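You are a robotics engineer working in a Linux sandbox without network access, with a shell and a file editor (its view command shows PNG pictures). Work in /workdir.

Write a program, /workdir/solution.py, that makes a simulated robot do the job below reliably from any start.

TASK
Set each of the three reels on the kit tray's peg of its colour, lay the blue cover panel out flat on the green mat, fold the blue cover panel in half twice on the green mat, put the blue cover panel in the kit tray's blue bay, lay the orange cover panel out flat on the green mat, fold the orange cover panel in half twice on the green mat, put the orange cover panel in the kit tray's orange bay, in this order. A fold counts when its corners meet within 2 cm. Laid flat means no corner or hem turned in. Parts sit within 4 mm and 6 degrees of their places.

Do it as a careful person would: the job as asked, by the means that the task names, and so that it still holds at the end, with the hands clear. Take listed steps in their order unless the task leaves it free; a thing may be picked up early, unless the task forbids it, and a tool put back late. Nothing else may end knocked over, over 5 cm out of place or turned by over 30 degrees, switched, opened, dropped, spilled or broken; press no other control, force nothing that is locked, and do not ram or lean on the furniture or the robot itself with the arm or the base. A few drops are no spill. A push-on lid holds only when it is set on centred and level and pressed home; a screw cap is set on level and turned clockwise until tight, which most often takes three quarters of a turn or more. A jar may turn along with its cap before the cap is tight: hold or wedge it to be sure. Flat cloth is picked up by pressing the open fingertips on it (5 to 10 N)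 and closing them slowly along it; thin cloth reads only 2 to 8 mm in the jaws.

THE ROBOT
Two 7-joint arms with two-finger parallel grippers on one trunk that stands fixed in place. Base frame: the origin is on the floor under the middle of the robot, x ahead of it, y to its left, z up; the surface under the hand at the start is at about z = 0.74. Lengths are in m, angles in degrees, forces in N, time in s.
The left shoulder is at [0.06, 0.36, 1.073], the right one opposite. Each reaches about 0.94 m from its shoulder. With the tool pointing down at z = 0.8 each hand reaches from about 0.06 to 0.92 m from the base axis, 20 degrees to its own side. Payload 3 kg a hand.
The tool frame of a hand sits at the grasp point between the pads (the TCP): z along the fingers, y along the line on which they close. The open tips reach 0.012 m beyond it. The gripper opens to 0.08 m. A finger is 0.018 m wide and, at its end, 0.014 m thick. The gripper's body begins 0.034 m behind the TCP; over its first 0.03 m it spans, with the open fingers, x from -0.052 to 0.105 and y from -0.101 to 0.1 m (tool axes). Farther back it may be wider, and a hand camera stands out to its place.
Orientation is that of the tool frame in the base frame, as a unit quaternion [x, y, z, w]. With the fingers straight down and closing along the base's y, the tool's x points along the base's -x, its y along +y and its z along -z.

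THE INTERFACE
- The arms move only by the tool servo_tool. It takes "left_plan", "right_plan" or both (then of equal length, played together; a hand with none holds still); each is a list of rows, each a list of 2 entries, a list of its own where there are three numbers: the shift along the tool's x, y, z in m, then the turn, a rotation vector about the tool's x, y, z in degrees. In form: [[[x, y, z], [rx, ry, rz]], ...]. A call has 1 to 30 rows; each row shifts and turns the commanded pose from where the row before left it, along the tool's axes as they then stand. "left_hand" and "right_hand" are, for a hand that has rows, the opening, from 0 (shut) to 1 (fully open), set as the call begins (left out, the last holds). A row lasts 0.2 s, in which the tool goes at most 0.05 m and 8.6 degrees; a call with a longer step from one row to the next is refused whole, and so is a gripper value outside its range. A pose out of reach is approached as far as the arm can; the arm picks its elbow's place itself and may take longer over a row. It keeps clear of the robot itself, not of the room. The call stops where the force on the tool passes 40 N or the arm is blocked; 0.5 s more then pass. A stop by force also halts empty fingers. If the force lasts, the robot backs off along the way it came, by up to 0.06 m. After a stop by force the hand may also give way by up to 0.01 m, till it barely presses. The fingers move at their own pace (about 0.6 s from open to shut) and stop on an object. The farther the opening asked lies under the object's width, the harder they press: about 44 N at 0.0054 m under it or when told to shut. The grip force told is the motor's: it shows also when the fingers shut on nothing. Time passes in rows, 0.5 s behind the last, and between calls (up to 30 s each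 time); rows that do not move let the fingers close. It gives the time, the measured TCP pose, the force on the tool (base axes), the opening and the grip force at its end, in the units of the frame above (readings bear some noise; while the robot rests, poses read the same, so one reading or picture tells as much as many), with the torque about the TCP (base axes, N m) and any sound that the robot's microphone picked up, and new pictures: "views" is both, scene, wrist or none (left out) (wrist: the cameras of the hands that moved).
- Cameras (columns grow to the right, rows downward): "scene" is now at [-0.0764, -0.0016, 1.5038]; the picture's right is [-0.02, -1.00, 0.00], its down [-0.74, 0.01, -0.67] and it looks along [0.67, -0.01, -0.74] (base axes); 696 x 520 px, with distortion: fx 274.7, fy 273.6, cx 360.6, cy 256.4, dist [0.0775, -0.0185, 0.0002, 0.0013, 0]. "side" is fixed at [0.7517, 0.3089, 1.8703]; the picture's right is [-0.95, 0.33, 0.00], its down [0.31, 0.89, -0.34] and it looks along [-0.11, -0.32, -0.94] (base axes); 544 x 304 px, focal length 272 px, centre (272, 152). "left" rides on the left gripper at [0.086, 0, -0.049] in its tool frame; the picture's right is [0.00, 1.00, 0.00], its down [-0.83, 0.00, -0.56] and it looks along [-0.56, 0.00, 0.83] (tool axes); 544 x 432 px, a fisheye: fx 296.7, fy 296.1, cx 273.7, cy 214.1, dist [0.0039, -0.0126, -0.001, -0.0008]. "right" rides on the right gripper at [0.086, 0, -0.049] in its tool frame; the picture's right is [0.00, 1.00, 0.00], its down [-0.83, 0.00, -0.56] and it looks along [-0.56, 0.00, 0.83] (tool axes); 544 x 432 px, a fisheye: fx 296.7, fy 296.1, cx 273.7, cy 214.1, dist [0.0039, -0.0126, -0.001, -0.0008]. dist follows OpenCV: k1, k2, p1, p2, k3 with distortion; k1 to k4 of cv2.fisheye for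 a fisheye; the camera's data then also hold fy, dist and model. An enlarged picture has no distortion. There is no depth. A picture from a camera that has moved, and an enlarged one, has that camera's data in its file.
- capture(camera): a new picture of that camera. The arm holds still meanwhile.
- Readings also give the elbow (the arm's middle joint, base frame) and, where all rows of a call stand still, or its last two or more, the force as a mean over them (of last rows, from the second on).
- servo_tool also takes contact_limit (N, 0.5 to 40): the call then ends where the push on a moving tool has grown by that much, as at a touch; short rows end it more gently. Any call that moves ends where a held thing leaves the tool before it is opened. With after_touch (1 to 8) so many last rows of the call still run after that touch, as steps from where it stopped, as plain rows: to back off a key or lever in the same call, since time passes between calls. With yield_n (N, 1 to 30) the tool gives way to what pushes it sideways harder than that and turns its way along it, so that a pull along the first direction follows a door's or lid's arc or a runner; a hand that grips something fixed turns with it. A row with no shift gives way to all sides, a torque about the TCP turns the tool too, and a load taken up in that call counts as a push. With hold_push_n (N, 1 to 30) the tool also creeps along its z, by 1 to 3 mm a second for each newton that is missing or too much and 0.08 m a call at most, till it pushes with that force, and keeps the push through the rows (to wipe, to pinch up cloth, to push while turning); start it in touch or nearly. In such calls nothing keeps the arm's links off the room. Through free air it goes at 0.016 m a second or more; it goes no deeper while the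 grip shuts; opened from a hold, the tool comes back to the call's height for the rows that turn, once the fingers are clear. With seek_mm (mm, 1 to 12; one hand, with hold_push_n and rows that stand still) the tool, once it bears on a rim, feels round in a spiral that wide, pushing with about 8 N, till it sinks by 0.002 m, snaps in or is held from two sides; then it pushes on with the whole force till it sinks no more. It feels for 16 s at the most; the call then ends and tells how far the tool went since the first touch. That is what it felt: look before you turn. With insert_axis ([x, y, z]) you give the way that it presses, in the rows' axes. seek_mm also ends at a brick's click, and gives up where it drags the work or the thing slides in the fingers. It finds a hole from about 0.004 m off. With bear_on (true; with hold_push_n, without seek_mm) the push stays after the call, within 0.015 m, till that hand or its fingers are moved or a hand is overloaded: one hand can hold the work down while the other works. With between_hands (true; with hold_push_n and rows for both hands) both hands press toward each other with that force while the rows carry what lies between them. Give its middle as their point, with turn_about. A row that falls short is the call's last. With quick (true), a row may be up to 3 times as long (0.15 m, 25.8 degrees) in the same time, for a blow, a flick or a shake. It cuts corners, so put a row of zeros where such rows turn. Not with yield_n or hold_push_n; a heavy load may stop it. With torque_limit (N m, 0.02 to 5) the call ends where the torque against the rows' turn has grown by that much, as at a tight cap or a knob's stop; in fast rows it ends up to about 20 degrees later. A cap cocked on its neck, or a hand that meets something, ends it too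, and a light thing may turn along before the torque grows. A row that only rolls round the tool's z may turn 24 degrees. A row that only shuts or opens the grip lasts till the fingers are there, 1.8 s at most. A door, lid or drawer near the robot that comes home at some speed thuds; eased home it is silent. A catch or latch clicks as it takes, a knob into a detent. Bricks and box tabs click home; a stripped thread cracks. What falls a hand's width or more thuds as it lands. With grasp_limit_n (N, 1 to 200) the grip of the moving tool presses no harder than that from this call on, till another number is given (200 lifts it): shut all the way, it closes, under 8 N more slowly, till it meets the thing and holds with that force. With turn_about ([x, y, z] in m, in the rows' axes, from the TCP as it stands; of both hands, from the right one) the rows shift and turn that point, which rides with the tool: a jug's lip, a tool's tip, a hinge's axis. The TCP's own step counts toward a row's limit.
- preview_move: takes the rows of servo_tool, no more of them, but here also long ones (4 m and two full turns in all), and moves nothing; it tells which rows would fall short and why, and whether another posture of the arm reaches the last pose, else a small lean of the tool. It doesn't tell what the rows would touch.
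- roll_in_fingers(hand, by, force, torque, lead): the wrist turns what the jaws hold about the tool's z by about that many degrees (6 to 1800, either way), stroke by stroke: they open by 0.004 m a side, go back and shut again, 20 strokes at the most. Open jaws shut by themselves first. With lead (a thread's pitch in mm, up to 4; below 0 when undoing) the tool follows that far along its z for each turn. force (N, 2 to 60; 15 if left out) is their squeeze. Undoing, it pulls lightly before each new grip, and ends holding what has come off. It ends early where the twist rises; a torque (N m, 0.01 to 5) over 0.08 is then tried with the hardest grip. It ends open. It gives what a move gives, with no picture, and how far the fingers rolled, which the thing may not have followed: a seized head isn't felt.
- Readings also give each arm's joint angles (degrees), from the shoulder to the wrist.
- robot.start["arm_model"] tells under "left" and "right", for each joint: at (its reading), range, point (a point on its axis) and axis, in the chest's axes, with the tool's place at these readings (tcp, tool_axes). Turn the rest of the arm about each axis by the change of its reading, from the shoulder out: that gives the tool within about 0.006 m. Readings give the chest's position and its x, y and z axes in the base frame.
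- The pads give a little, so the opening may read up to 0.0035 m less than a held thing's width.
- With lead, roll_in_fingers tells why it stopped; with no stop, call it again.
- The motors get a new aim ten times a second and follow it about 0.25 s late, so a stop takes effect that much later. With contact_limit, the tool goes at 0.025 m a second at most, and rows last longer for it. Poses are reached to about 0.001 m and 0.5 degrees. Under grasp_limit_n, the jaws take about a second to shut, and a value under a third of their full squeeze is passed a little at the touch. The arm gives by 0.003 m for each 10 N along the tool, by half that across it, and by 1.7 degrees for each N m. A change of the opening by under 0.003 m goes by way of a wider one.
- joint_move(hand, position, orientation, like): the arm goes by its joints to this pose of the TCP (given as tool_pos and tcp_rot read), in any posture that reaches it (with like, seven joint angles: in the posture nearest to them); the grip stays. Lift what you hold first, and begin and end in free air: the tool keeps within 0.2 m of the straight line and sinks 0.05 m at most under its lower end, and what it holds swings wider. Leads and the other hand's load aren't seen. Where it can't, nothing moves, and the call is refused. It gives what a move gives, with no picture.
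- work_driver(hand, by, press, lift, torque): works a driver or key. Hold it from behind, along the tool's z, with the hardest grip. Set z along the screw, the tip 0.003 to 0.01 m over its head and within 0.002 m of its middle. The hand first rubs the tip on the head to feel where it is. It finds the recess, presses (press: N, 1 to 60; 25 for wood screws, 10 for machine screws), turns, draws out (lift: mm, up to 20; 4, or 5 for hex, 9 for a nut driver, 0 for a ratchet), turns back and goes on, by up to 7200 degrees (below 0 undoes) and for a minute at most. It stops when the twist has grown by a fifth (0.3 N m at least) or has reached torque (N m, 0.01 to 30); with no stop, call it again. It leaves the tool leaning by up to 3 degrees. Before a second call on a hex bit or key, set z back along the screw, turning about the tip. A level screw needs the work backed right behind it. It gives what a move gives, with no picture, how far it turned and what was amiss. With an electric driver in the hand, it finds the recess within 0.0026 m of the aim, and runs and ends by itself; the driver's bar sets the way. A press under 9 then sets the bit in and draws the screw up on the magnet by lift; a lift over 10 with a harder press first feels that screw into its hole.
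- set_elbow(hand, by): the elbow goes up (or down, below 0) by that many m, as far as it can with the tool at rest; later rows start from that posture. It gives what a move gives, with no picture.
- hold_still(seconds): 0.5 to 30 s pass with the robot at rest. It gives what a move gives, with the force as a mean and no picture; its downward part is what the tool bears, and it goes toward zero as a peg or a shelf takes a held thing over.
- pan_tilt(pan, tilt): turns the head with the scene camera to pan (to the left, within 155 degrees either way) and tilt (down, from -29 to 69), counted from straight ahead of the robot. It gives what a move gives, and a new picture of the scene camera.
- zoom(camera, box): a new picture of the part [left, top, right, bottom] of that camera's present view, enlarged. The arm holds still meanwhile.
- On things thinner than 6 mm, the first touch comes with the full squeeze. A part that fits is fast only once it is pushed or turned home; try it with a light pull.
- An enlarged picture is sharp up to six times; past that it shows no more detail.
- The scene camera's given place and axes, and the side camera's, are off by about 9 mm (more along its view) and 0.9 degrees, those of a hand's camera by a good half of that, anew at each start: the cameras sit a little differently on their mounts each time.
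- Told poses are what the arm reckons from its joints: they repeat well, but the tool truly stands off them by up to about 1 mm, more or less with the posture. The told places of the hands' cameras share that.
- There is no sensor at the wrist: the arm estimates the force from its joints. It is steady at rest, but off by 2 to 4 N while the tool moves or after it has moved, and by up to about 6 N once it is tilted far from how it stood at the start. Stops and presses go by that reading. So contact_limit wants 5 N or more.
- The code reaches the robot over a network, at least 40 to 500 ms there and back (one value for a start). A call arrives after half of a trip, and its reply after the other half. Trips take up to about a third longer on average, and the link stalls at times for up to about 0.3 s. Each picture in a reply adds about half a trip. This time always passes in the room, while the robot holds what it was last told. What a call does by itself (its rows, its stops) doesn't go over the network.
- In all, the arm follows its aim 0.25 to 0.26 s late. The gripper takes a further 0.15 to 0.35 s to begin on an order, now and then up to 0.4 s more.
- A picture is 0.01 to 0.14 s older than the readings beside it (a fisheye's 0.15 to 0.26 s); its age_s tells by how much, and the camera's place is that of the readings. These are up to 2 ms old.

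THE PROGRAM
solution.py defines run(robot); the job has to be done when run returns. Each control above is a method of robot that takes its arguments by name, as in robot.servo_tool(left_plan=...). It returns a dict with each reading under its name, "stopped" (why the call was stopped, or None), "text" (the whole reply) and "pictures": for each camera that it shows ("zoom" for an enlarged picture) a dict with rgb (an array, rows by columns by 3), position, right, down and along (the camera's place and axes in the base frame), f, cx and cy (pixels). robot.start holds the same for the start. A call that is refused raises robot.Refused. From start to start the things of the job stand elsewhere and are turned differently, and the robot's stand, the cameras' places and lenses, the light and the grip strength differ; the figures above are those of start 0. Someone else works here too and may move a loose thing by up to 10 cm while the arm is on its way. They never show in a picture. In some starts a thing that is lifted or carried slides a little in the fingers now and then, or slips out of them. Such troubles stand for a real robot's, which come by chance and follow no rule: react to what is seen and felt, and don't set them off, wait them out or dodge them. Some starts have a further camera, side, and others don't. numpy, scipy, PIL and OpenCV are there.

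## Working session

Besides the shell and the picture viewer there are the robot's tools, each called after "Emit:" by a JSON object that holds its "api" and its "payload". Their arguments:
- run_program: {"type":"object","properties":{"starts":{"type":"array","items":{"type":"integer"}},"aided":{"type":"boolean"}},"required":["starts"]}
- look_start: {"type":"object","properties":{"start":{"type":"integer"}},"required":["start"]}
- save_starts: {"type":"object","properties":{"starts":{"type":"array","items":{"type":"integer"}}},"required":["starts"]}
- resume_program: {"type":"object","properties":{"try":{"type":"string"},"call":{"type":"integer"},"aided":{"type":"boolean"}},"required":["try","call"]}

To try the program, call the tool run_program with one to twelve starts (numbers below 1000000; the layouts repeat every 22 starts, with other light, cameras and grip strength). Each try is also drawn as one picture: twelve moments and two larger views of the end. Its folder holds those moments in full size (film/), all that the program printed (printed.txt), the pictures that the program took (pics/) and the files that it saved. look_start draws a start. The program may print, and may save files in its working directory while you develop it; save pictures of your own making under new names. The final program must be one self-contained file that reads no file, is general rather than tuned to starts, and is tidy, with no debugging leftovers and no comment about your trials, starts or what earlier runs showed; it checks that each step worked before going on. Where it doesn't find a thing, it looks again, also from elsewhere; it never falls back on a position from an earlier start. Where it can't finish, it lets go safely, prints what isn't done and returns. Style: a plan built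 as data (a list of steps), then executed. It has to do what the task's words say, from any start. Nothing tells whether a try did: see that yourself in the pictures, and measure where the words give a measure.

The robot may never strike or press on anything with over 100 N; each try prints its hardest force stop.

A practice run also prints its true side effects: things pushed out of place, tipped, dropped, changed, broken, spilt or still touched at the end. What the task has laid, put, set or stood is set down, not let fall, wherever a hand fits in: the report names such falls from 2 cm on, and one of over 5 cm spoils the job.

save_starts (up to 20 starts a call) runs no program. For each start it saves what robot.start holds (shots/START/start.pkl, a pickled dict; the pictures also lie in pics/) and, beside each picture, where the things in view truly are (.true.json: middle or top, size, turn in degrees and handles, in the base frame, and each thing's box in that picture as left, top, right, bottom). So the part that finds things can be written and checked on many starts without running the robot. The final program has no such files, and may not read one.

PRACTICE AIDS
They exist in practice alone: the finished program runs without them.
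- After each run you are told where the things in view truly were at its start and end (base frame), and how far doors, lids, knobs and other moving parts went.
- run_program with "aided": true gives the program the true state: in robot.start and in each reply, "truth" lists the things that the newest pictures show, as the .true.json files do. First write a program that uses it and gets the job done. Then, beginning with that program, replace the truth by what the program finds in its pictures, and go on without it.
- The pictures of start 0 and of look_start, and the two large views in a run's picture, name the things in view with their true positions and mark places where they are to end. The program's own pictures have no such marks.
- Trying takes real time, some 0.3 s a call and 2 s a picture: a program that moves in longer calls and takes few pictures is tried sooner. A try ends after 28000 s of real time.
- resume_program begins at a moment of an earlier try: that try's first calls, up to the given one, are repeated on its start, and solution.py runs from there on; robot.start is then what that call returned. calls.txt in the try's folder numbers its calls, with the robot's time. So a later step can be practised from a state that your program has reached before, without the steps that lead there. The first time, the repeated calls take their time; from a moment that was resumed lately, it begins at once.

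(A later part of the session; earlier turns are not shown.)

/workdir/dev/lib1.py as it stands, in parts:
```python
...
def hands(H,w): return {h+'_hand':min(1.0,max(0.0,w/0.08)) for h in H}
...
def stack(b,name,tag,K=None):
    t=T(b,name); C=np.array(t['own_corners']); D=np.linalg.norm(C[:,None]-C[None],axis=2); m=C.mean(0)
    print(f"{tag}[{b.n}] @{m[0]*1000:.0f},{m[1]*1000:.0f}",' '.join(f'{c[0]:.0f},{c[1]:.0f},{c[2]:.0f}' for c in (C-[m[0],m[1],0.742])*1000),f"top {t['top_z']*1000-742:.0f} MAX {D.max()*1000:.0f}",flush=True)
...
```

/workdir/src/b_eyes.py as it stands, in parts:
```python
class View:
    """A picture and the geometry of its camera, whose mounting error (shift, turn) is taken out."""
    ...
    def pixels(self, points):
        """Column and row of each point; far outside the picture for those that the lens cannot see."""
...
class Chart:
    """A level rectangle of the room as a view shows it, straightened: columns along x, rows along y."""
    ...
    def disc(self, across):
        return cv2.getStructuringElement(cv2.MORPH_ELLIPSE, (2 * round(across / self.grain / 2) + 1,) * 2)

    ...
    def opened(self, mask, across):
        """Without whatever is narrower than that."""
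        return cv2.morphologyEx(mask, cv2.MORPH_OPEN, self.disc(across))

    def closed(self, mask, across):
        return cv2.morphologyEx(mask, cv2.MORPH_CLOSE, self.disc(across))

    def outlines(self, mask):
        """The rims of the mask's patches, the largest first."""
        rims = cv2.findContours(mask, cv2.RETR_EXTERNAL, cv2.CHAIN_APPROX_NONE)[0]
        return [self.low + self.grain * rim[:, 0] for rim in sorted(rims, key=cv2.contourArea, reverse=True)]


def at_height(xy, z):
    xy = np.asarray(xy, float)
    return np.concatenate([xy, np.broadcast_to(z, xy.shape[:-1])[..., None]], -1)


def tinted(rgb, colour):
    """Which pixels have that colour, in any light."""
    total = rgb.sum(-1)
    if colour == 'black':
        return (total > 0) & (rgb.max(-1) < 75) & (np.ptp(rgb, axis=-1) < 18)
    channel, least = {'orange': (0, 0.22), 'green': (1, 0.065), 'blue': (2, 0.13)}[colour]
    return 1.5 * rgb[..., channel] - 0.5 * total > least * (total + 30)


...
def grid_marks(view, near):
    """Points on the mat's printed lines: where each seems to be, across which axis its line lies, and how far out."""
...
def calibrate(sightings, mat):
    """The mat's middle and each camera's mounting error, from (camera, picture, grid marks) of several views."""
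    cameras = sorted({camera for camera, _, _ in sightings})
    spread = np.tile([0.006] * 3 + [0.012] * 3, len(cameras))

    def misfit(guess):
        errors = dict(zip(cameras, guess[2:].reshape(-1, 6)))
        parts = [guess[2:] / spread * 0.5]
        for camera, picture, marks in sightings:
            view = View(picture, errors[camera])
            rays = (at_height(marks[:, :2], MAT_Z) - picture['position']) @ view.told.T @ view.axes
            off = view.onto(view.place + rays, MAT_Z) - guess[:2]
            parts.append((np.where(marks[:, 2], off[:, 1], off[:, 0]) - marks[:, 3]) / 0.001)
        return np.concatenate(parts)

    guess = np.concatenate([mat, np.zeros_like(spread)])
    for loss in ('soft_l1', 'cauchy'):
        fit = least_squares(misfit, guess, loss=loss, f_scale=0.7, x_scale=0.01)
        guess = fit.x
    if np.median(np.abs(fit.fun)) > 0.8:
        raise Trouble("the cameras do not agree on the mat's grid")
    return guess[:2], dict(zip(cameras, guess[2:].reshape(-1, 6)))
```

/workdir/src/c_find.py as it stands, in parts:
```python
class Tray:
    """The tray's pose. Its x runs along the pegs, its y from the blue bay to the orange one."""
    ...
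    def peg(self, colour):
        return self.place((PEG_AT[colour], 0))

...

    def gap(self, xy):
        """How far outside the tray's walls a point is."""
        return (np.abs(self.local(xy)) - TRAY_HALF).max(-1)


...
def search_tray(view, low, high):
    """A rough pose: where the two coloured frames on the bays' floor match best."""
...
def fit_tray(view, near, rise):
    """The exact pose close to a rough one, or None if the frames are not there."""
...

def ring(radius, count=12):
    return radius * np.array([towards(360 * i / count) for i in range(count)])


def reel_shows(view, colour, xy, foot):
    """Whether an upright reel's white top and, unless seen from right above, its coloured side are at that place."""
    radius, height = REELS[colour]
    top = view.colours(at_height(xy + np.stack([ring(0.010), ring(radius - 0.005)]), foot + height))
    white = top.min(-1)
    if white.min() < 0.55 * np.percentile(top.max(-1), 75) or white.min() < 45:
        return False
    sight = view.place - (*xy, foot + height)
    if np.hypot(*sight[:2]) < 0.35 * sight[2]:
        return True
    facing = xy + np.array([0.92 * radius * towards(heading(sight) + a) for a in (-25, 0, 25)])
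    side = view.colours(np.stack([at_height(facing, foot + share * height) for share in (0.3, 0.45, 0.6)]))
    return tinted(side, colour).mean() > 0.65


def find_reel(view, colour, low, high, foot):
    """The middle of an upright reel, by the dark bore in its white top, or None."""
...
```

```bash
cd /workdir && cat > src/a_base.py <<'EOF'
"""Kit job: three reels onto their pegs, two cover panels folded twice and put into their bays."""
import itertools
import math

import cv2
import numpy as np
from scipy.optimize import least_squares
from scipy.spatial.transform import Rotation

# Sizes of the furniture, the parts and the robot (m).
TABLE_Z, MAT_Z = 0.740, 0.742
MAT_HALF = np.array([0.160, 0.195])
MAT_LINES = np.linspace(-0.148, 0.148, 7), np.linspace(-0.183, 0.183, 8)
TABLE_FROM_MAT = np.array([[-0.19, -0.60], [0.51, 0.58]])
PANEL = np.array([0.28, 0.34])
LAYER = 0.0009
TRAY_HALF = np.array([0.118, 0.206])
BAY_Z, STRIP_Z, PEG_Z = 0.744, 0.766, 0.810
BAY_AT = {'blue': -0.1155, 'orange': 0.1155}
BAY_MARK_HALF = np.array([0.088, 0.0665])
PEG_AT = {'blue': -0.0785, 'black': 0.0, 'orange': 0.0785}
REELS = {'orange': (0.018, 0.050), 'blue': (0.018, 0.050), 'black': (0.025, 0.034)}  # radius, height
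HANDS = ('left', 'right')
SIDE = {'left': 1, 'right': -1}
SHOULDER = {hand: np.array([0.06, 0.36 * SIDE[hand]]) for hand in HANDS}
REACH = 0.77  # from the shoulder, with the tool upright near the table
TIP = 0.0124  # height of the TCP when the fingertips touch a surface
CAMERA = np.array([0.086, 0, -0.049])
HAND_BOXES = np.array([[[-0.010, -0.060, -0.3], [0.010, 0.060, 0.012]], [[-0.052, -0.101, -0.3], [0.105, 0.101, -0.034]]])
DOWN = Rotation.from_quat([0, 1, 0, 0])
REST = [[0, 0, 0], [0, 0, 0]]
SQUARE = np.array([[-1, -1], [1, -1], [1, 1], [-1, 1]])  # near right, far right, far left, near left


class Trouble(Exception):
    """A step did not go as it should."""


def length(v):
    return float(np.linalg.norm(v))


def unit(v):
    return np.asarray(v, float) / length(v)


def heading(v):
    return math.degrees(math.atan2(v[1], v[0]))


def towards(degrees):
    return np.array([math.cos(math.radians(degrees)), math.sin(math.radians(degrees))])


def turned(points, degrees):
    return np.asarray(points, float) @ np.array([towards(degrees), towards(degrees + 90)])


def wrap(degrees, middle=0.0, period=360.0):
    return (degrees - middle + period / 2) % period - period / 2 + middle


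def ring(radius, count=12):
    return radius * np.array([towards(360 * i / count) for i in range(count)])


def at_height(xy, z):
    xy = np.asarray(xy, float)
    return np.concatenate([xy, np.broadcast_to(z, xy.shape[:-1])[..., None]], -1)


def pose(xy, z, yaw=0.0, pitch=0.0, roll=0.0):
    """Tool pointing down. At yaw 0 the camera is on the robot's side and the jaws close along y;
    a positive pitch swings the fingers to the camera's side."""
    return np.array([xy[0], xy[1], z, yaw, pitch, roll], float)


def raised(q, dz, shift=(0, 0)):
    return q + [*shift, dz, 0, 0, 0]


def attitude(q):
    return Rotation.from_euler('z', q[3], degrees=True) * DOWN * Rotation.from_euler('YX', q[4:], degrees=True)


def reach(hand, xy):
    return length(np.asarray(xy)[:2] - SHOULDER[hand])


def easy_yaw(hand, xy):
    """The yaw in the middle of the wrist's range, which spans 164 degrees to either side."""
    return heading(np.asarray(xy)[:2] - SHOULDER[hand]) - 45 * SIDE[hand]


def twist(hand, q):
    return abs(wrap(q[3] - easy_yaw(hand, q)))


def clearance(q, points):
    """How far the open hand stays from these points on its way down to a pose."""
    local = attitude(q).inv().apply(points - q[:3])
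    return min(np.maximum(low - local, local - high).max(1).min() for low, high in HAND_BOXES)


class Arms:
    """Moves the two hands through poses given in the base frame."""

    def __init__(self, robot):
        self.robot = robot
        self.state = dict(robot.start)
        self.middle = 0.0

    def call(self, control, **arguments):
        try:
            reply = getattr(self.robot, control)(**arguments)
        except self.robot.Refused as refusal:
            raise Trouble(f'{control} was refused: {refusal}') from refusal
        self.state.update(reply)
        return reply

    def at(self, hand):
        place, turn = self.state[hand + '_tool_pos'], Rotation.from_quat(self.state[hand + '_tcp_rot'])
        yaw = wrap(heading(turn.as_matrix()[:2, 1]) - 90, easy_yaw(hand, place))
        tilt = (attitude(pose(place, 0, yaw)).inv() * turn).as_euler('YXZ', degrees=True)
        return np.array([*place, yaw, *tilt[:2]])

    def width(self, hand):
        return self.state[hand + '_gripper_width']

    def push(self, hand):
        return self.state[hand + '_ft_force'][2]

    def play(self, ways, rest=0, jaws=None, **options):
        """One row from each pose of a hand's way to the next. Tells why it stopped, if it did."""
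        rows = {}
        for hand, way in ways.items():
            rows[hand] = []
            for a, b in zip(way[:-1], way[1:]):
                back = attitude(a).inv()
                rows[hand].append([back.apply(b[:3] - a[:3]).tolist(),
                                   (back * attitude(b)).as_rotvec(degrees=True).tolist()])
            rows[hand] += [REST] * rest
            if jaws is not None:
                options[hand + '_hand'] = float(np.clip(jaws / 0.08, 0, 1))
        for first in range(0, max(map(len, rows.values())), 30):
            reply = self.call('servo_tool', **{hand + '_plan': r[first:first + 30] for hand, r in rows.items()}, **options)
            if reply['stopped']:
                return reply['stopped']
        return None

    def glide(self, goals, step=0.045, turn=8.0, **options):
        """Goes through each hand's list of poses in straight lines, the hands in step."""
        ways = {hand: [self.at(hand)] for hand in goals}
        for leg in zip(*goals.values()):
            leg = [pose(q, q[2], wrap(q[3], easy_yaw(hand, q)), *q[4:]) for hand, q in zip(goals, leg)]
            shifts = [goal - way[-1] for goal, way in zip(leg, ways.values())]
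            count = max(max(length(d[:3]) / step, length(d[3:]) / turn) for d in shifts)
            for goal, way in zip(leg, ways.values()):
                way.extend(np.linspace(way[-1], goal, max(1, math.ceil(count - 1e-6)) + 1)[1:])
        return self.play(ways, **options)

    def move(self, goals, **options):
        """A glide that has to arrive."""
        stopped = self.glide(goals, **options)
        if stopped:
            raise Trouble('a move was ' + stopped)
        for hand, way in goals.items():
            if length(self.at(hand)[:3] - way[-1][:3]) > 0.012:
                raise Trouble(f'the {hand} hand fell short of {np.round(way[-1], 3)}')

    def go(self, hand, *way, **options):
        self.move({hand: way}, **options)

    def feel(self, hand, goal):
        """Down to a pose, slowly. Tells whether something firm stopped the hand before it."""
        for _ in range(4):
            before = self.at(hand)[2]
            if not self.glide({hand: [goal]}, contact_limit=6) or self.at(hand)[2] < goal[2] + 0.002:
                return False
            if self.push(hand) > 5 or before - self.at(hand)[2] < 0.002:
                break
        return True

    def wait(self, hands, rows=1, **options):
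        return self.play({hand: [] for hand in hands}, rest=rows, **options)

    def lift(self, hands, z, **options):
        """Straight up to that height, unless the hand is higher already."""
        goals = {hand: [raised(self.at(hand), z - self.at(hand)[2])] for hand in hands if self.at(hand)[2] < z - 0.005}
        if goals:
            self.glide(goals, **options)

    def travel(self, goals, **options):
        """Empty hands, briskly, above everything on the table."""
        self.lift(goals, 0.86)
        self.move({hand: [q, q] for hand, q in goals.items()}, step=0.08, turn=16.0, quick=True, **options)

    def park(self, hands=HANDS):
        """Clear of the table and of the head camera's view of it."""
        goals = {hand: pose((0.53, self.middle + 0.32 * SIDE[hand]), 1.17, -70 * SIDE[hand]) for hand in hands}
        goals = {hand: q for hand, q in goals.items() if length(self.at(hand)[:3] - q[:3]) > 0.05}
        if goals:
            self.travel(goals, jaws=0.08)

    def alone(self, hand, q, **options):
        """One hand travels to its work once the other is out of the way."""
        self.park([other for other in HANDS if other != hand])
        self.travel({hand: q}, **options)
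EOF
python3 - <<'EOF'
s=open('/workdir/src/b_eyes.py').read()
a=s.index("def at_height"); b=s.index("def tinted")
s=s[:a]+s[b:]
s=s.replace("""    if np.median(np.abs(fit.fun)) > 0.8:""","""    if min(len(marks) for _, _, marks in sightings) < 40 or np.median(np.abs(fit.fun)) > 0.8:""")
s+='''

class Eyes:
    """Takes pictures with the head camera and the hand cameras."""

    def __init__(self, arms):
        self.arms = arms
        self.errors = {camera: np.zeros(6) for camera in ('scene', *HANDS)}
        self.wide = arms.state['pictures']['scene']

    def camera(self, name):
        return View(self.arms.call('capture', camera=name)['pictures'][name], self.errors[name])

    def head(self, low, high):
        """An enlarged picture of that rectangle of the table."""
        spots = View(self.wide, self.errors['scene']).pixels(at_height(np.where(SQUARE > 0, high, low), MAT_Z))
        last = np.array(self.wide['rgb'].shape[1::-1]) - 1
        box = np.clip([spots.min(0) - 4, spots.max(0) + 4], 0, last)
        return View(self.arms.call('zoom', camera='scene', box=box.astype(int).ravel().tolist())['pictures']['zoom'],
                    self.errors['scene'])

    def above(self, hand, xy, height, yaw, pitch=25.0):
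        """A picture from straight above a place."""
        q = pose(xy, MAT_Z + height, yaw, pitch)
        q[:3] -= attitude(q).apply(CAMERA)
        self.arms.alone(hand, q, jaws=0.08)
        return self.camera(hand)

    def calibrate(self, rise):
        """Finds the mat and, on its printed grid, how each camera really sits. Gives the mat's middle."""
        self.arms.park()
        mat = find_mat(self.camera('scene'), (0.2, -0.6), (1.0, 0.6))
        views = [('scene', self.head(mat - 0.22, mat + 0.22))]
        for hand, yaw, back in (('left', -90, 0.04), ('right', 180, 0.05), ('right', 0, 0.05)):
            self.arms.alone(hand, pose(mat - back * towards(yaw), 0.95 + rise, yaw), jaws=0.08)
            views.append((hand, self.camera(hand)))
        sightings = [(camera, view.picture, grid_marks(View(view.picture, np.zeros(6)), mat)) for camera, view in views]
        mat, self.errors = calibrate(sightings, mat)
        return mat
'''
open('/workdir/src/b_eyes.py','w').write(s)
s=open('/workdir/src/c_find.py').read()
a=s.index("def ring"); b=s.index("def reel_shows")
s=s[:a]+s[b:]
s=s.replace("np.stack([ring(0.010), ring(radius - 0.005)])","ring(0.66 * radius, 24)[None]")
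s=s.replace("""    def gap(self, xy):""","""    def walls(self):
        corners = self.corners()
        return np.concatenate([np.linspace(a, b, 20, endpoint=False) for a, b in zip(corners, np.roll(corners, 1, 0))])

    def apart(self, other):
        return np.linalg.norm(self.corners() - other.corners(), axis=1).max()

    def gap(self, xy):""")
s+='''

class Sheet:
    """The outline of a panel, flat or folded, taken as a four-cornered thing turned about as hinted."""

    def __init__(self, rim, hint=0.0):
        self.rim = rim
        self.area = cv2.contourArea(np.float32(rim))
        yaw = wrap(cv2.minAreaRect(np.float32(rim))[2], hint, 90)
        self.corners = rim[np.argmax(turned(rim, -yaw) @ SQUARE.T, 0)]
        self.middle = self.corners.mean(0)
        self.yaw = heading(self.corners[[1, 2]].sum(0) - self.corners[[0, 3]].sum(0))
        self.size = np.ptp(self.local(rim), axis=0)

    def local(self, xy):
        return turned(np.asarray(xy) - self.middle, -self.yaw)

    def inside(self, xy):
        """How far within the outline a point is."""
        return cv2.pointPolygonTest(np.float32(self.rim), tuple(map(float, xy)), True)

    def edge(self, start, direction):
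        """Where a line from a point within leaves the outline."""
        local = turned(self.rim - start, -direction)
        return start + local[np.abs(local[:, 1]) < 0.004, 0].max() * towards(direction)

    def is_flat(self):
        """Spread to its full size, with all four corners out."""
        diagonals = np.linalg.norm(self.corners[:2] - self.corners[2:], axis=1)
        return (self.area > 0.965 * PANEL.prod() and diagonals.sum() > 2 * length(PANEL) - 0.014
                and self.size.prod() < 1.2 * PANEL.prod())


def find_sheet(view, colour, low, high, hint=0.0, z=MAT_Z + LAYER):
    """The largest patch of that colour, or None if it is too small to be a panel."""
    chart = Chart(view, low, high, z, 0.001)
    mask = chart.closed(chart.mask(colour), 0.004)
    rims = chart.outlines(mask & cv2.dilate(chart.opened(mask, 0.014), chart.disc(0.010)))
    return Sheet(rims[0], hint) if rims and cv2.contourArea(np.float32(rims[0])) > 0.008 else None
'''
open('/workdir/src/c_find.py','w').write(s)
EOF
cat > src/d_bench.py <<'EOF'


class Bench:
    """The robot at the table, and what it knows of the things there."""

    def __init__(self, robot):
        self.arms = Arms(robot)
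        self.eyes = Eyes(self.arms)
        self.mat = self.table = self.tray = self.tray_home = None
        self.reels = {}  # colour: where it stands on the table
        self.mounted = set()
        self.picked = {}  # hand: the pose in which it took what it holds
        self.looks = 0

    def find_mat(self):
        if self.looks:
            self.eyes.wide = self.arms.call('pan_tilt', pan=8 * (-1) ** self.looks, tilt=48)['pictures']['scene']
        self.looks += 1
        self.mat = self.eyes.calibrate(rise=0.03 * (self.looks - 1))
        self.table = self.mat + TABLE_FROM_MAT
        self.arms.middle = self.mat[1]

    def on_mat(self, xy):
        """How far within the mat's edge a point is."""
        return (MAT_HALF - np.abs(np.asarray(xy)[..., :2] - self.mat)).min(-1)

    def floor(self, xy):
        return MAT_Z if self.on_mat(xy) > 0 else TABLE_Z

    def rise(self, tray):
        """By how much the mat lifts the tray."""
        return (MAT_Z - TABLE_Z) * min(1.0, 3 * np.mean(self.on_mat(tray.walls()) > 0))

    def overview(self):
        """Looks over the whole table and finds the tray."""
        self.arms.park()
        view = self.eyes.head(*self.table)
        if not (self.track_tray(view, 0.3) if self.tray else None):
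            self.tray = search_tray(view, *self.table)
            if not self.track_tray(view, 0.3):
                raise Trouble('the tray is not to be seen')
        return view

    def track_tray(self, view, within=0.04):
        """Renews the tray's pose: by its two thread reels once they are on, as panels will hide the frames."""
        rise, tray = self.rise(self.tray), None
        if {'blue', 'orange'} <= self.mounted:
            blue, orange = (find_reel(view, colour, self.tray.peg(colour) - within, self.tray.peg(colour) + within, STRIP_Z + rise)
                            for colour in ('blue', 'orange'))
            if blue is not None and orange is not None and abs(length(orange - blue) - 2 * PEG_AT['orange']) < 0.008:
                tray = Tray((blue + orange) / 2, heading(orange - blue))
        tray = tray or fit_tray(view, self.tray, rise)
        self.tray = tray or self.tray
        return tray is not None

    def obstacles(self, without=None, tray=None):
        """The highest points of what stands on the table, and the room's wall at its right end."""
        tray = tray or self.tray
        points = [at_height(tray.walls(), STRIP_Z + 0.002),
                  at_height(np.linspace(self.table[0], (self.table[1, 0], self.table[0, 1]), 24) - (0, 0.015), 0.9)]
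        for colour, (radius, height) in REELS.items():
            points.append(at_height(tray.peg(colour) + ring(radius if colour in self.mounted else 0.004), PEG_Z + 0.008))
            if colour in self.reels and colour != without:
                points.append(at_height(self.reels[colour] + ring(radius), MAT_Z + height))
        return np.concatenate(points)

    def let_go(self, hands, jaws=0.08, z=0.86):
        self.arms.wait(hands, 1, jaws=jaws)
        self.picked = {hand: q for hand, q in self.picked.items() if hand not in hands}
        self.arms.lift(hands, z)

    def recover(self):
        """After trouble: sets down what is still held where it was taken, and clears the hands."""
        held = {hand: q for hand, q in self.picked.items() if self.arms.width(hand) > 0.0008}
        if held:
            heights = {hand: max(self.arms.at(hand)[2] - q[2], 0.006) for hand, q in held.items()}
            self.arms.glide({hand: [raised(q, heights[hand]), raised(q, 0.012)] for hand, q in held.items()}, step=0.025)
            self.arms.glide({hand: [raised(q, 0.001)] for hand, q in held.items()}, contact_limit=6)
        for hand in HANDS:
            if hand in self.picked or self.arms.at(hand)[2] < 0.85:
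                self.let_go([hand], jaws=self.arms.width(hand) + 0.02)
EOF
cat > src/e_reels.py <<'EOF'


def spot_reels(bench):
    """Looks the table over for the reels that are not on their pegs yet."""
    view = bench.overview()
    bench.reels = {}
    for colour in REELS.keys() - bench.mounted:
        xy = find_reel(view, colour, *bench.table, TABLE_Z + 0.001)
        if xy is not None:
            bench.reels[colour] = xy


def grip_depth(colour):
    return 0.16 * REELS[colour][1]


def take_reel(bench, hand, colour, grip):
    """Hovers, finds the reel anew with the hand's camera and shuts the jaws round its top."""
    arms, (radius, height) = bench.arms, REELS[colour]
    back = -attitude(grip).apply((0, 0, 1))[:2]
    arms.alone(hand, raised(grip, 0.105, 0.08 * back), jaws=0.08)
    xy = find_reel(bench.eyes.camera(hand), colour, grip[:2] - 0.025, grip[:2] + 0.025, bench.floor(grip))
    if xy is None:
        raise Trouble(f'the {colour} reel is no longer where it was')
    grip = pose(xy, *grip[2:])
    arms.go(hand, raised(grip, 0.032, 0.02 * back))
    if arms.feel(hand, grip):
        raise Trouble(f'the hand met something on its way to the {colour} reel')
    arms.wait([hand], 3, jaws=0, grasp_limit_n=200)
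    if abs(arms.width(hand) - 2 * radius) > 0.005:
        raise Trouble(f'the jaws missed the {colour} reel')
    bench.picked[hand] = grip
    return grip


def free_spot(bench, colour, fits, near):
    """The nearest place that is within easy reach, clear of everything else and suits the given test."""
    view = bench.eyes.head(*bench.table)
    chart = Chart(view, *bench.table, MAT_Z, 0.01)
    cloth = cv2.dilate(chart.opened(chart.mask('blue') | chart.mask('orange'), 0.08), chart.disc(0.12))
    things = bench.obstacles(without=colour)[:, :2]
    spots = chart.xy[6:-6:2, 6:-6:2][cloth[6:-6:2, 6:-6:2] == 0]
    for xy in sorted(spots, key=lambda xy: length(xy - near)):
        if (0.4 < reach('right', xy) < REACH - 0.03 and abs(bench.on_mat(xy)) > 0.035 and bench.tray.gap(xy) > 0
                and np.linalg.norm(things - xy, axis=1).min() > 0.08 and fits(xy)):
            return xy
    raise Trouble('there is no free place on the table')


def fetch_reel(bench, colour):
    """Brings a far reel nearer, with the fingers stretched out toward it."""
    arms, xy, height = bench.arms, bench.reels[colour], REELS[colour][1]
    hand = min(HANDS, key=lambda h: reach(h, xy) + 0.03 * SIDE[h])
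    out = heading(xy - SHOULDER[hand])
    pitch = float(np.interp(reach(hand, xy), [REACH, 0.83, 0.87], [10, 25, 38]))
    things = bench.obstacles(without=colour)
    grip = max((pose(xy, bench.floor(xy) + height - 0.011, out + 180 + aside, pitch) for aside in (0, -12, 12, -24, 24)),
               key=lambda q: min(clearance(q, things), 0.012) - (twist(hand, q) > 150))
    spot = free_spot(bench, colour, lambda xy: reach(hand, xy) < 0.8 and clearance(pose(xy, *grip[2:]), things) > 0.02, xy)
    grip = take_reel(bench, hand, colour, grip)
    down = pose(spot, grip[2] + bench.floor(spot) - bench.floor(grip), *grip[3:])
    direct = all(np.linalg.norm(things[:, :2] - q[:2], axis=1).min() > 0.06 and clearance(raised(q, 0.012), things) > 0.01
                 for q in np.linspace(grip, down, 12))
    over = 0.015 if direct else 0.09
    arms.go(hand, raised(grip, over, -0.015 * towards(out)), raised(down, over), raised(down, 0.012), step=0.03)
    arms.feel(hand, raised(down, -0.001))
    bench.let_go([hand])
    bench.reels[colour] = spot


def mount_reel(bench, colour):
    """Takes an upright reel from above and lowers it over its peg."""
    arms, xy, height = bench.arms, bench.reels[colour], REELS[colour][1]
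    below = height - grip_depth(colour)
    yaw = wrap(bench.tray.yaw, easy_yaw('right', bench.tray.middle), 180)
    things = bench.obstacles(without=colour)
    grip = max((pose(xy, bench.floor(xy) + below, easy_yaw('right', xy) + turn) for turn in range(-135, 136, 15)),
               key=lambda q: min(clearance(q, things), 0.02) - 1e-5 * abs(q[3] - yaw))
    grip = take_reel(bench, 'right', colour, grip)
    above = lambda gap: pose(bench.tray.peg(colour), PEG_Z + below + gap, yaw)
    arms.go('right', pose(grip, PEG_Z + below + 0.035, grip[3]), above(0.06), step=0.035)
    if not bench.track_tray(bench.eyes.camera('right')):
        raise Trouble('the tray is no longer where it was')
    arms.go('right', above(0.018))
    seated = above(STRIP_Z - PEG_Z - 0.004)
    for spiral in (6, 10, None):
        arms.feel('right', pose(arms.at('right'), *seated[2:]))
        if arms.at('right')[2] < seated[2] + 0.024:
            break
        if not spiral:
            arms.go('right', above(0.04))
            raise Trouble(f'the {colour} reel does not go over its peg')
        arms.wait(['right'], 3, hold_push_n=8, seek_mm=spiral)
    bench.let_go(['right'], z=0.90)
    view = bench.eyes.camera('right')
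    bench.track_tray(view)
    if not reel_shows(view, colour, bench.tray.peg(colour), STRIP_Z + bench.rise(bench.tray)):
        raise Trouble(f'the {colour} reel does not sit on its peg')
    bench.mounted.add(colour)
    del bench.reels[colour]


def set_reel(bench):
    """Sets the nearest of the loose reels on its peg."""
    spot_reels(bench)
    if not bench.reels:
        raise Trouble('no reel is to be seen on the table')
    colour = min(bench.reels, key=lambda c: reach('right', bench.reels[c]))
    if reach('right', bench.reels[colour]) > REACH:
        fetch_reel(bench, colour)
    mount_reel(bench, colour)
EOF
cat > src/f_tray.py <<'EOF'


def bay_grip(tray, colour):
    """Where the hand ends that lays a folded panel into its bay by the last crease, and the way out of the bay."""
    side = np.sign(BAY_AT[colour])
    return tray.place((0, side * 0.14)), tray.yaw + 90 * side


def tray_suits(bench, tray, margin):
    """Whether the tray, standing so, leaves the mat to the panels and the hand room at both bays."""
    walls = tray.walls()
    if (np.abs(walls - bench.mat) - PANEL / 2).max(1).min() < margin:
        return False
    for colour in BAY_AT:
        xy, out = bay_grip(tray, colour)
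        hand_side = (xy + turned(0.105 * SQUARE, out))[:, 1].min()
        if not 0.3 < reach('right', xy) < REACH + 0.01 - margin / 2 or hand_side < bench.table[0, 1] - 0.01 + margin / 2:
            return False
    return True


def shift_tray(bench, goal):
    """Takes the tray by the wall that leads, lifts that side a little and draws the tray to the goal."""
    arms, start = bench.arms, bench.tray
    turn = wrap(goal.yaw - start.yaw)
    stages = [Tray(start.middle + s * (goal.middle - start.middle), start.yaw + s * turn) for s in np.linspace(0, 1, 7)]
    holds = [((0, side * (TRAY_HALF[1] - 0.0015)), 90 * side) for side in (1, -1)]
    holds += [((side * (TRAY_HALF[0] - 0.0015), y), 90 - 90 * side) for side in (1, -1) for y in (-0.115, 0.115)]
    z = STRIP_Z - 0.003
    way = lambda spot, yaw: [pose(tray.place(spot), z, tray.yaw + yaw) for tray in stages]

    def cost(spot, out, yaw):
        poses = way(spot, yaw)
        tall = [bench.obstacles(tray=tray) for tray in stages]
        cramped = any(reach('right', q) > REACH or reach('right', q) < 0.3 or twist('right', q) > 145
                      or clearance(q, things[things[:, 2] > 0.78]) < 0.008 for q, things in zip(poses, tall))
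        lead = unit(poses[-1][:2] - poses[0][:2] + 1e-6) @ unit(poses[3][:2] - stages[3].middle)
        return 10 * cramped - lead + twist('right', poses[3]) / 1000

    spot, out, yaw = min(((spot, out, out + half) for spot, out in holds for half in (90, -90)), key=lambda hold: cost(*hold))
    arms.alone('right', raised(way(spot, yaw)[0], 0.16), jaws=0.026)
    if bench.track_tray(bench.eyes.camera('right')):
        stages[0] = bench.tray
    poses = way(spot, yaw)
    outside = 0.004 * towards(start.yaw + out)
    arms.go('right', raised(poses[0], 0.025, outside))
    if arms.feel('right', raised(poses[0], 0, outside)):
        raise Trouble("the hand met something at the tray's wall")
    arms.go('right', poses[0], rest=2, jaws=0, grasp_limit_n=200)
    if not 0.0008 < arms.width('right') < 0.007:
        raise Trouble("the jaws missed the tray's wall")
    stopped = arms.glide({'right': [raised(q, 0.007) for q in poses]}, step=0.015, turn=4)
    arms.glide({'right': [pose(arms.at('right'), z, arms.at('right')[3])]}, step=0.005)
    bench.let_go(['right'], jaws=0.016)
    bench.tray = start if stopped else goal
    bench.overview()


def clear_mat(bench):
    """If the tray is in the way, moves it by as little as will do."""
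    bench.overview()
    for _ in range(3):
        if tray_suits(bench, bench.tray, 0.012):
            return
        bench.tray_home = bench.tray_home or bench.tray
        moves = itertools.product(np.arange(-0.1, 0.21, 0.02), np.arange(-0.3, 0.05, 0.01), range(-96, 97, 8))
        goals = sorted((Tray(bench.tray.middle + (x, y), bench.tray.yaw + turn) for x, y, turn in moves), key=bench.tray.apart)
        on_table = lambda tray: np.all((tray.corners() > bench.table[0] + 0.015) & (tray.corners() < bench.table[1]))
        goal = next((tray for tray in goals if on_table(tray) and tray_suits(bench, tray, 0.035)), None)
        if goal:
            shift_tray(bench, goal)
    if not tray_suits(bench, bench.tray, 0.0):
        raise Trouble('the tray is still in the way')


def return_tray(bench):
    if bench.tray_home:
        bench.overview()
        for _ in range(3):
            if bench.tray.apart(bench.tray_home) > 0.025:
                shift_tray(bench, bench.tray_home)
        if bench.tray.apart(bench.tray_home) > 0.045:
            raise Trouble('the tray is not back in its place')
EOF
cat > src/z_plan.py <<'EOF'


def make_plan():
    """The job as a list of steps: what is to be done, by which function, with which arguments."""
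    plan = [('find the mat', Bench.find_mat, ())]
    plan += [(f'set reel {number} of {len(REELS)} on its peg', set_reel, ()) for number in range(1, len(REELS) + 1)]
    plan += [('make room on the mat', clear_mat, ())]
    for colour in ('blue', 'orange'):
        plan += [(f'lay the {colour} panel out flat on the mat', lay_flat, (colour,)),
                 (f'fold the {colour} panel in half twice', fold_twice, (colour,)),
                 (f'put the {colour} panel in its bay', stow, (colour,))]
    return plan + [('put the tray back', return_tray, ())]


def carry_out(bench, name, action, arguments, attempts=4):
    for _ in range(attempts):
        try:
            action(bench, *arguments)
            return True
        except Trouble as trouble:
            print(f'{name}: {trouble}')
            bench.recover()
    return False


def run(robot):
    bench = Bench(robot)
    plan = make_plan()
    for number, step in enumerate(plan):
        if not carry_out(bench, *step):
            print('Not done:', '; '.join(name for name, _, _ in plan[number:]))
            break
    else:
        print('The job is done.')
    carry_out(bench, 'clear the hands', lambda b: b.arms.park(), (), 2)
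EOF
```

```text
(no output)
```

```bash
cd /workdir && cat > src/g_cloth.py <<'EOF'


def see_panel(bench, colour, whole_table=True, hint=0.0):
    """The panel's outline by the head camera: anywhere left of the tray, or more exactly on the mat."""
    low, high = (bench.mat - (0.25, 0.24), bench.table[1]) if whole_table else (bench.mat - 0.22, bench.mat + 0.22)
    sheet = find_sheet(bench.eyes.head(low, high), colour, low, high, hint)
    if sheet is None:
        raise Trouble(f'the {colour} panel is not to be seen')
    return sheet


def see_from_above(bench, colour, xy, hint):
    """The outline of a folded panel, free of the error that its thickness causes in a slanting view."""
    yaw = wrap(hint + 90, easy_yaw('right', xy), 180)
    xy = SHOULDER['right'] + unit(xy - SHOULDER['right']) * min(reach('right', xy), 0.7)
    sheet = find_sheet(bench.eyes.above('right', xy, 0.28, yaw), colour, xy - 0.24, xy + 0.24, hint, MAT_Z + 0.003)
    if sheet is None:
        raise Trouble(f'the {colour} panel is not to be seen')
    return sheet


def sink(arms, depths, rows):
    arms.play({hand: np.linspace(arms.at(hand), raised(arms.at(hand), -depth), rows + 1) for hand, depth in depths.items()}, rest=2)


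def press(arms, touches, jaws, force):
    """Sets the open fingertips down in the poses where they just touch, and loads them with that force."""
    arms.move({hand: [raised(q, 0.05), raised(q, 0.02)] for hand, q in touches.items()}, jaws=jaws)
    if 'left' in touches and reach('left', touches['left']) < 0.57 and arms.state['left_elbow'][2] > 1.28:
        arms.call('set_elbow', hand='left', by=1.25 - arms.state['left_elbow'][2])  # so that the fingers slide without chatter
    arms.move({hand: [raised(q, 0.007), raised(q, 0.002)] for hand, q in touches.items()})
    sink(arms, {hand: arms.at(hand)[2] - q[2] + force * GIVE for hand, q in touches.items()}, 5)
    for _ in range(2):
        if any(abs(arms.push(hand) - force) > 2.8 for hand in touches):
            sink(arms, {hand: np.clip((force - arms.push(hand)) * GIVE, -0.001, 0.002) for hand in touches}, 2)


def slide(bench, sheet, goal, turn, beyond=0.0):
    """Presses two fingertips on a flat panel, as far ahead as can be, and draws it along. Tells whether there was a way."""
    arms, shift, things = bench.arms, goal - sheet.middle, bench.obstacles()
    ahead = heading(shift)
    follow = lambda xy: np.array([sheet.middle + s * shift + turned(xy - sheet.middle, s * turn) for s in np.linspace(0, 1, 9)])
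    options = []
    for x, y, yaw in itertools.product(np.arange(-0.15, 0.151, 0.01), np.arange(-0.15, 0.151, 0.01), (0, 90)):
        spot = sheet.middle + turned((x, y), sheet.yaw)
        off = turned(spot - sheet.middle, -ahead) - (min(0.17, 2 * length(shift)), 0)
        options.append((length(off * (1, 2)) + 0.03 * abs(towards(sheet.yaw + yaw + 90) @ towards(ahead)), spot, sheet.yaw + yaw))
    best = (np.inf, None, None)
    for cost, spot, yaw in sorted(options, key=lambda option: option[0]):
        if cost > best[0]:
            break
        tips = [spot + side * 0.047 * towards(yaw + 90) for side in (1, -1)]
        tracks = np.concatenate([follow(tip) for tip in tips])
        level = bench.on_mat(tracks)
        if (level.min() < 0.011 and level.max() > -0.011 or tracks[:, 0].min() < max(beyond, bench.table[0, 0] + 0.02)
                or min(map(sheet.inside, tips)) < 0.015):
            continue
        for hand, half in itertools.product(HANDS, (0, 180)):
            way = [pose(xy, bench.floor(tips[0]) + TIP + LAYER, yaw + half + turn * i / 8) for i, xy in enumerate(follow(spot))]
            reaches = [reach(hand, q) for q in way]
            extra = max(0, 0.55 - min(reaches)) * {'left': 0.5, 'right': 1.5}[hand] + twist(hand, way[4]) / 1e4
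            if (cost + extra < best[0] and max(reaches) < REACH and max(twist(hand, q) for q in way) < 140
                    and min(clearance(q, things) for q in way) > 0.008):
                best = cost + extra, hand, way
    _, hand, way = best
    if hand is None:
        return False
    arms.alone(hand, pose(way[0], 0.86, way[0][3]), jaws=0.08)
    press(arms, {hand: way[0]}, 0.08, 6)
    arms.glide({hand: [pose(way[-1], arms.at(hand)[2], way[-1][3])]}, step=0.012, turn=3, hold_push_n=7)
    arms.park([hand])
    return True


def bring(bench, sheet, goal, beyond=0.0):
    """Slides the panel to that place, square to the mat, or as much of the way as the hands can."""
    turn = wrap(-sheet.yaw + 90 * (sheet.size[0] > sheet.size[1]), 0, 180)
    if not any(slide(bench, sheet, sheet.middle + share * (goal - sheet.middle), share * turn, beyond) for share in (1, 0.7, 0.4)):
        raise Trouble('there is no way to slide the panel')


def lay_flat(bench, colour):
    """Draws the panel from its place on the table onto the mat, till it lies there open and square."""
    arms, mat = bench.arms, bench.mat
    arms.park()
    for _ in range(3 * (colour == 'blue')):
        other = see_panel(bench, 'orange')
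        if (other.rim - mat)[:, 0].min() > 0.115 and bench.on_mat(other.rim).max() < 0.01:
            break
        bring(bench, other, mat + (0.28, 0.385), beyond=mat[0] + 0.10)
    for _ in range(8):
        sheet = see_panel(bench, colour)
        x, y = sheet.middle - mat
        if bench.on_mat(sheet.rim).min() > 0.004 and abs(sheet.yaw) < 4:
            sheet = see_panel(bench, colour, whole_table=False)
            if not sheet.is_flat():
                raise Trouble(f'the {colour} panel does not lie open')
            return sheet
        if abs(x) < 0.05 and y < 0.335:
            bring(bench, sheet, mat)
        elif x > 0.05:
            bring(bench, sheet, mat + (0, y))
        else:
            bring(bench, sheet, mat + (-0.015, min(y, 0.315)))
    raise Trouble(f'the {colour} panel does not come onto the mat')


def pinch(bench, touches, jaws=0.055, force=8):
    """Gathers a pleat of one layer between the fingertips."""
    arms = bench.arms
    press(arms, touches, jaws, force)
    bench.picked.update(touches)
    arms.wait(touches, 1, jaws=0, grasp_limit_n=1.5 * force)
    arms.wait(touches, 2, jaws=0, grasp_limit_n=200)
    if not all(0.0008 < arms.width(hand) < 0.008 for hand in touches):
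        raise Trouble('the fingers did not get hold of the cloth')


def scoop(bench, edge, inward, yaw, depth, roll):
    """Pins all layers that far within an edge with one finger while the other slides under them from outside."""
    arms, jaws = bench.arms, depth + 0.009
    side = np.sign(towards(yaw + 90) @ towards(inward))
    z = MAT_Z + TIP + (jaws / 2 + 0.007) * math.sin(math.radians(roll))
    at = lambda gap: pose(edge + (depth - gap / 2) * towards(inward), z, yaw, 0, -side * roll)
    arms.alone('right', pose(at(jaws), 0.86, yaw), jaws=jaws)
    press(arms, {'right': at(jaws)}, jaws, 8)
    bench.picked['right'] = at(0)
    gaps = np.linspace(jaws, 0, round(jaws / 0.009) + 1)
    for before, gap in zip(gaps[:-1], gaps[1:]):
        if arms.play({'right': [at(before), at(gap)]}, rest=1, jaws=gap, grasp_limit_n=200) and gap > 0:
            sink(arms, {'right': 0.002}, 3)
    arms.wait(['right'], 2, jaws=0)
    if not 0.0008 < arms.width('right') < 0.012:
        raise Trouble('the fingers did not get hold of the cloth')


def fold_once(bench, sheet):
    """Lifts the panel by both ends of its middle line and lays it down doubled, the crease to the right."""
    arms = bench.arms
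    near, far = (sheet.edge(sheet.middle + shift * towards(sheet.yaw + 90), sheet.yaw + way) - INSET * towards(sheet.yaw + way)
                 for way, shift in zip((180, 0), AIM))
    middle, half, line = (near + far) / 2, length(far - near) / 2, heading(far - near)
    far_hand = 'right' if reach('right', bench.mat + (half, 0.14)) < REACH + 0.01 else 'left'

    def hands(xy, z, yaw=0.0, spread=0.0):
        ends = {hand: yaw + 180 * (hand != far_hand) for hand in HANDS}
        return {hand: pose(xy + (half + spread) * towards(way), z, way + 180, -8) for hand, way in ends.items()}

    def both(*stages, **options):
        arms.move({hand: [stage[hand] for stage in stages] for hand in HANDS}, **options)

    aside = 90 if far_hand == 'right' else -90
    arms.travel(hands(middle, 0.98, -aside * 0.55, 0.10), jaws=0.055)
    both(hands(middle, 0.87, line - aside * 0.2, 0.02))
    pinch(bench, hands(middle, MAT_Z + TIP + LAYER + 0.0011, line))
    end = bench.mat + (0.003, -0.06)
    both(hands(middle, 0.80, line), *(hands(end + (0, y), z) for y, z in
                                      ((0.07, 0.915), (0.21, 0.92), (0.17, 0.885), (0.04, 0.78), (0, 0.765))), step=0.025)
    bench.let_go(HANDS, jaws=0.06)
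    both(hands(end, 0.98, -aside * 0.55, 0.10))
    arms.park()


def fold_again(bench, colour, sheet):
    """Hangs the doubled panel by its near edge, lays the lower half down and brings that edge back onto its end."""
    arms = bench.arms
    edge = sheet.edge(sheet.corners[3] + turned((0.05, -ALONG), sheet.yaw), sheet.yaw + 180)
    hold = turned(edge - sheet.corners[3], -sheet.yaw) + (DEPTH, 0)
    scoop(bench, edge, sheet.yaw, sheet.yaw + 90, DEPTH, 1.7)
    at = lambda start, x, z: pose(start + x * towards(SLANT), MAT_Z + 0.012 + z, SLANT + 90)
    start = bench.mat + (0, 0.03) - 0.06 * towards(SLANT)
    arms.go('right', raised(arms.at('right'), 0.06, 0.01 * towards(sheet.yaw)),
            *(at(start, x, z) for x, z in ((-0.03, 0.2), (-0.06, 0.26), (-0.02, 0.215), (0.07, 0.17), (0.19, 0.075))), step=0.025)
    lower = see_panel(bench, colour, whole_table=False, hint=SLANT)
    goal = lower.corners[3] + turned(hold + BIAS, SLANT)
    arms.go('right', *(at(goal, x, z) for x, z in ((0.092, 0.10), (0.047, 0.07), (0.012, 0.025), (0, 0.012))), step=0.025)
    arms.go('right', at(goal, -0.028, 0.012), step=0.01, jaws=0.06)
    bench.picked.clear()
    arms.lift(['right'], 0.86)
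    return goal + 0.02 * towards(SLANT)


def fold_twice(bench, colour):
    sheet = lay_flat(bench, colour)
    fold_once(bench, sheet)
    sheet = see_from_above(bench, colour, bench.mat + (0, 0.02), 0)
    if not 0.45 < sheet.area / PANEL.prod() < 0.6:
        raise Trouble('the first fold is poor')
    middle = fold_again(bench, colour, sheet)
    bench.packet = see_from_above(bench, colour, middle, SLANT)


def stow(bench, colour):
    """Takes the folded panel by its last crease and trails it into its bay, from the pegs outward."""
    arms, packet, depth = bench.arms, bench.packet, 0.04
    bench.overview()
    end, out = bay_grip(bench.tray, colour)
    edge = packet.edge(packet.middle, packet.yaw)
    quarter = min((90, -90), key=lambda q: max(twist('right', pose(edge, 0, packet.yaw + q)), twist('right', pose(end, 0, out + q))))
    scoop(bench, edge, packet.yaw + 180, packet.yaw + quarter, depth, 2.4)
    hanging, held = 0.137 - depth, arms.at('right')
    at = lambda back, up: pose(end - back * hanging * towards(out), BAY_Z + bench.rise(bench.tray) + 0.02 + up * hanging, out + quarter)
    high = 0.84 + hanging
    arms.go('right', pose(held[:2] - 0.02 * towards(packet.yaw), 0.80, held[3]), pose(held[:2] - 0.07 * towards(packet.yaw), high, held[3]),
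            pose(at(0.95, 0), high, out + quarter), step=0.025)
    arms.go('right', at(0.95, 1.26), at(0.65, 0.69), at(0.12, 0.17), at(0, 0), step=0.02)
    arms.go('right', raised(at(0, 0), 0, 0.018 * towards(out)), step=0.01, jaws=0.045)
    bench.picked.clear()
    arms.lift(['right'], 0.86)
    bench.packet = see_from_above(bench, colour, bench.tray.place((0, BAY_AT[colour])), out)
EOF
python3 - <<'EOF'
s=open('/workdir/src/a_base.py').read()
s=s.replace("CAMERA = ","GIVE = 0.0003  # how far the arm gives along the tool for each newton\nCAMERA = ",1)
s=s.replace("\n\nclass Trouble","INSET, AIM, ALONG, DEPTH, SLANT, BIAS = 0.028, (0.002, 0.003), 0.085, 0.046, 30, np.array([0.002, 0.006])\n\n\nclass Trouble",1)
open('/workdir/src/a_base.py','w').write(s)
EOF
cat > dev/hook.py <<'EOF'


# ---------------- dev hook ----------------
import pickle as _pk, sys as _sys, time as _time
TR={}; LOG=[]; DEV=dict(n=0,t0=_time.time(),bench=None,f=open('trace.txt','w'))
def trace(*a): print(f"[{DEV['n']} t{DEV['bench'].arms.state['time_s']:.0f} w{_time.time()-DEV['t0']:.0f}]",*a,file=DEV['f'],flush=True)
def mm(v): return ','.join(f'{x*1000:.0f}' for x in np.ravel(v))
_call=Arms.call
def _call2(self,control,**k):
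    r=_call(self,control,**k); DEV['n']+=1
    for t in r.get('truth') or []: TR[t['name']]=t
    who=[f.f_code.co_name for f,_ in __import__('traceback').walk_stack(_sys._getframe())]
    who=[w for w in who if w not in('wrapped','call','play','glide','move','go','wait','_call2','camera','head','above','<lambda>','<genexpr>')][:3]
    if r.get('stopped') and 'feel' not in who: trace('STOP',who,r['stopped'][:110])
    if control in('capture','zoom'):
        p=dict(list(r['pictures'].values())[0]); f=f"my_{DEV['n']:03d}_{who[0]}.png"; cv2.imwrite(f,p.pop('rgb')[...,::-1]); b=DEV['bench']
        LOG.append(dict(n=DEV['n'],tag=who,file=f,cam=k['camera'],pic=p,truth=r.get('truth'),errors=b.eyes.errors,mat=b.mat,state={k:v for k,v in self.state.items() if k.endswith(('_pos','_rot','_width'))}))
        _pk.dump(LOG,open('log.pkl','wb'))
    return r
Arms.call=_call2
_init=Bench.__init__
def _init2(self,robot): _init(self,robot); DEV['bench']=self
Bench.__init__=_init2
def own(colour):
    t=TR.get(colour+' cover panel'); return (np.array(t['own_corners']),t) if t else (None,None)
def state(colour,yaw=0):
    C,t=own(colour)
    if C is None: return ''
    b=DEV['bench']; D=np.linalg.norm(C[:,None]-C[None],axis=2); top=f"top{t['top_z']*1000-742:.0f}"
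    if D.max()<0.09:
        m=C.mean(0); return f"Q MAX {D.max()*1000:.0f} "+' '.join(mm([*turned(c[:2]-m[:2],-yaw),c[2]-0.742]) for c in C)+' '+top
    if D[0,1]<0.07 and D[2,3]<0.07:
        if colour=='orange': C=C[[2,3,0,1]]
        u=heading(C[2]-C[1]); return f"H near {mm(turned((C[0]-C[1])[:2],-u))} far {mm(turned((C[3]-C[2])[:2],-u))} ang {u:.1f} {top}"
    return f"F open {t['lies_open']} "+' '.join(mm(c-[*b.mat,0.742]) for c in C)+f" {top}"
def after(name,fn,owner=None):
    old=getattr(owner,name) if owner else globals()[name]
    def wrapped(*a,**k):
        try: r=old(*a,**k)
        except Trouble as e: trace(name,'TROUBLE',e); raise
        fn(r,*a,**k); return r
    setattr(owner,name,wrapped) if owner else globals().__setitem__(name,wrapped)
def sh(s): b=DEV['bench']; return f"@{mm(s.middle-b.mat)} yaw {s.yaw:.1f} size {mm(s.size)} area {s.area/PANEL.prod():.3f}"
def hands(): a=DEV['bench'].arms; return ' '.join(f"{h[0]}:{mm(a.at(h)[:3]-[*DEV['bench'].mat,.742])} y{a.at(h)[3]:.0f} r{reach(h,a.at(h)):.2f} F{a.push(h):.0f} w{a.width(h)*1000:.1f}" for h in HANDS if a.at(h)[2]<0.9)
after('see_panel',lambda r,b,c,*a,**k: trace('see',c,sh(r),'diag',mm(np.linalg.norm(r.corners[:2]-r.corners[2:],axis=1)),'|',state(c)))
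def _above(r,b,c,xy,hint):
    trace('above',c,sh(r),'|',state(c,hint)); s=state(c,hint)
    if s: print(c[0],s)
after('see_from_above',_above)
after('press',lambda r,*a,**k: trace('press',hands()))
after('pinch',lambda r,*a,**k: trace('pinch',hands()))
after('scoop',lambda r,*a,**k: trace('scoop',hands()))
after('slide',lambda r,b,s,g,t,*a,**k: trace('slide',r,'to',mm(g-b.mat),f'{t:.0f}'))
after('take_reel',lambda r,b,h,c,g: trace('take',c,hands()))
after('mount_reel',lambda r,b,c: trace('mounted',c))
after('shift_tray',lambda r,b,g: trace('tray',mm(b.tray.middle-b.mat),f'{b.tray.yaw:.0f} goal',mm(g.middle-b.mat),f'{g.yaw:.0f}',TR.get('kit tray')))
after('carry_out',lambda r,b,name,*a: trace('==',name,r))
EOF
cat > dev/build.sh <<'EOF'
#!/bin/bash
# build.sh [extra dev files...]   (none: the final program)
cd /workdir; cat src/[a-z]_*.py "$@" > solution.py; python3 -m py_compile solution.py && python3 -m pyflakes solution.py 2>/dev/null | head; wc -l solution.py
EOF
chmod +x dev/build.sh; dev/build.sh dev/hook.py
```

```text
1095 solution.py
```

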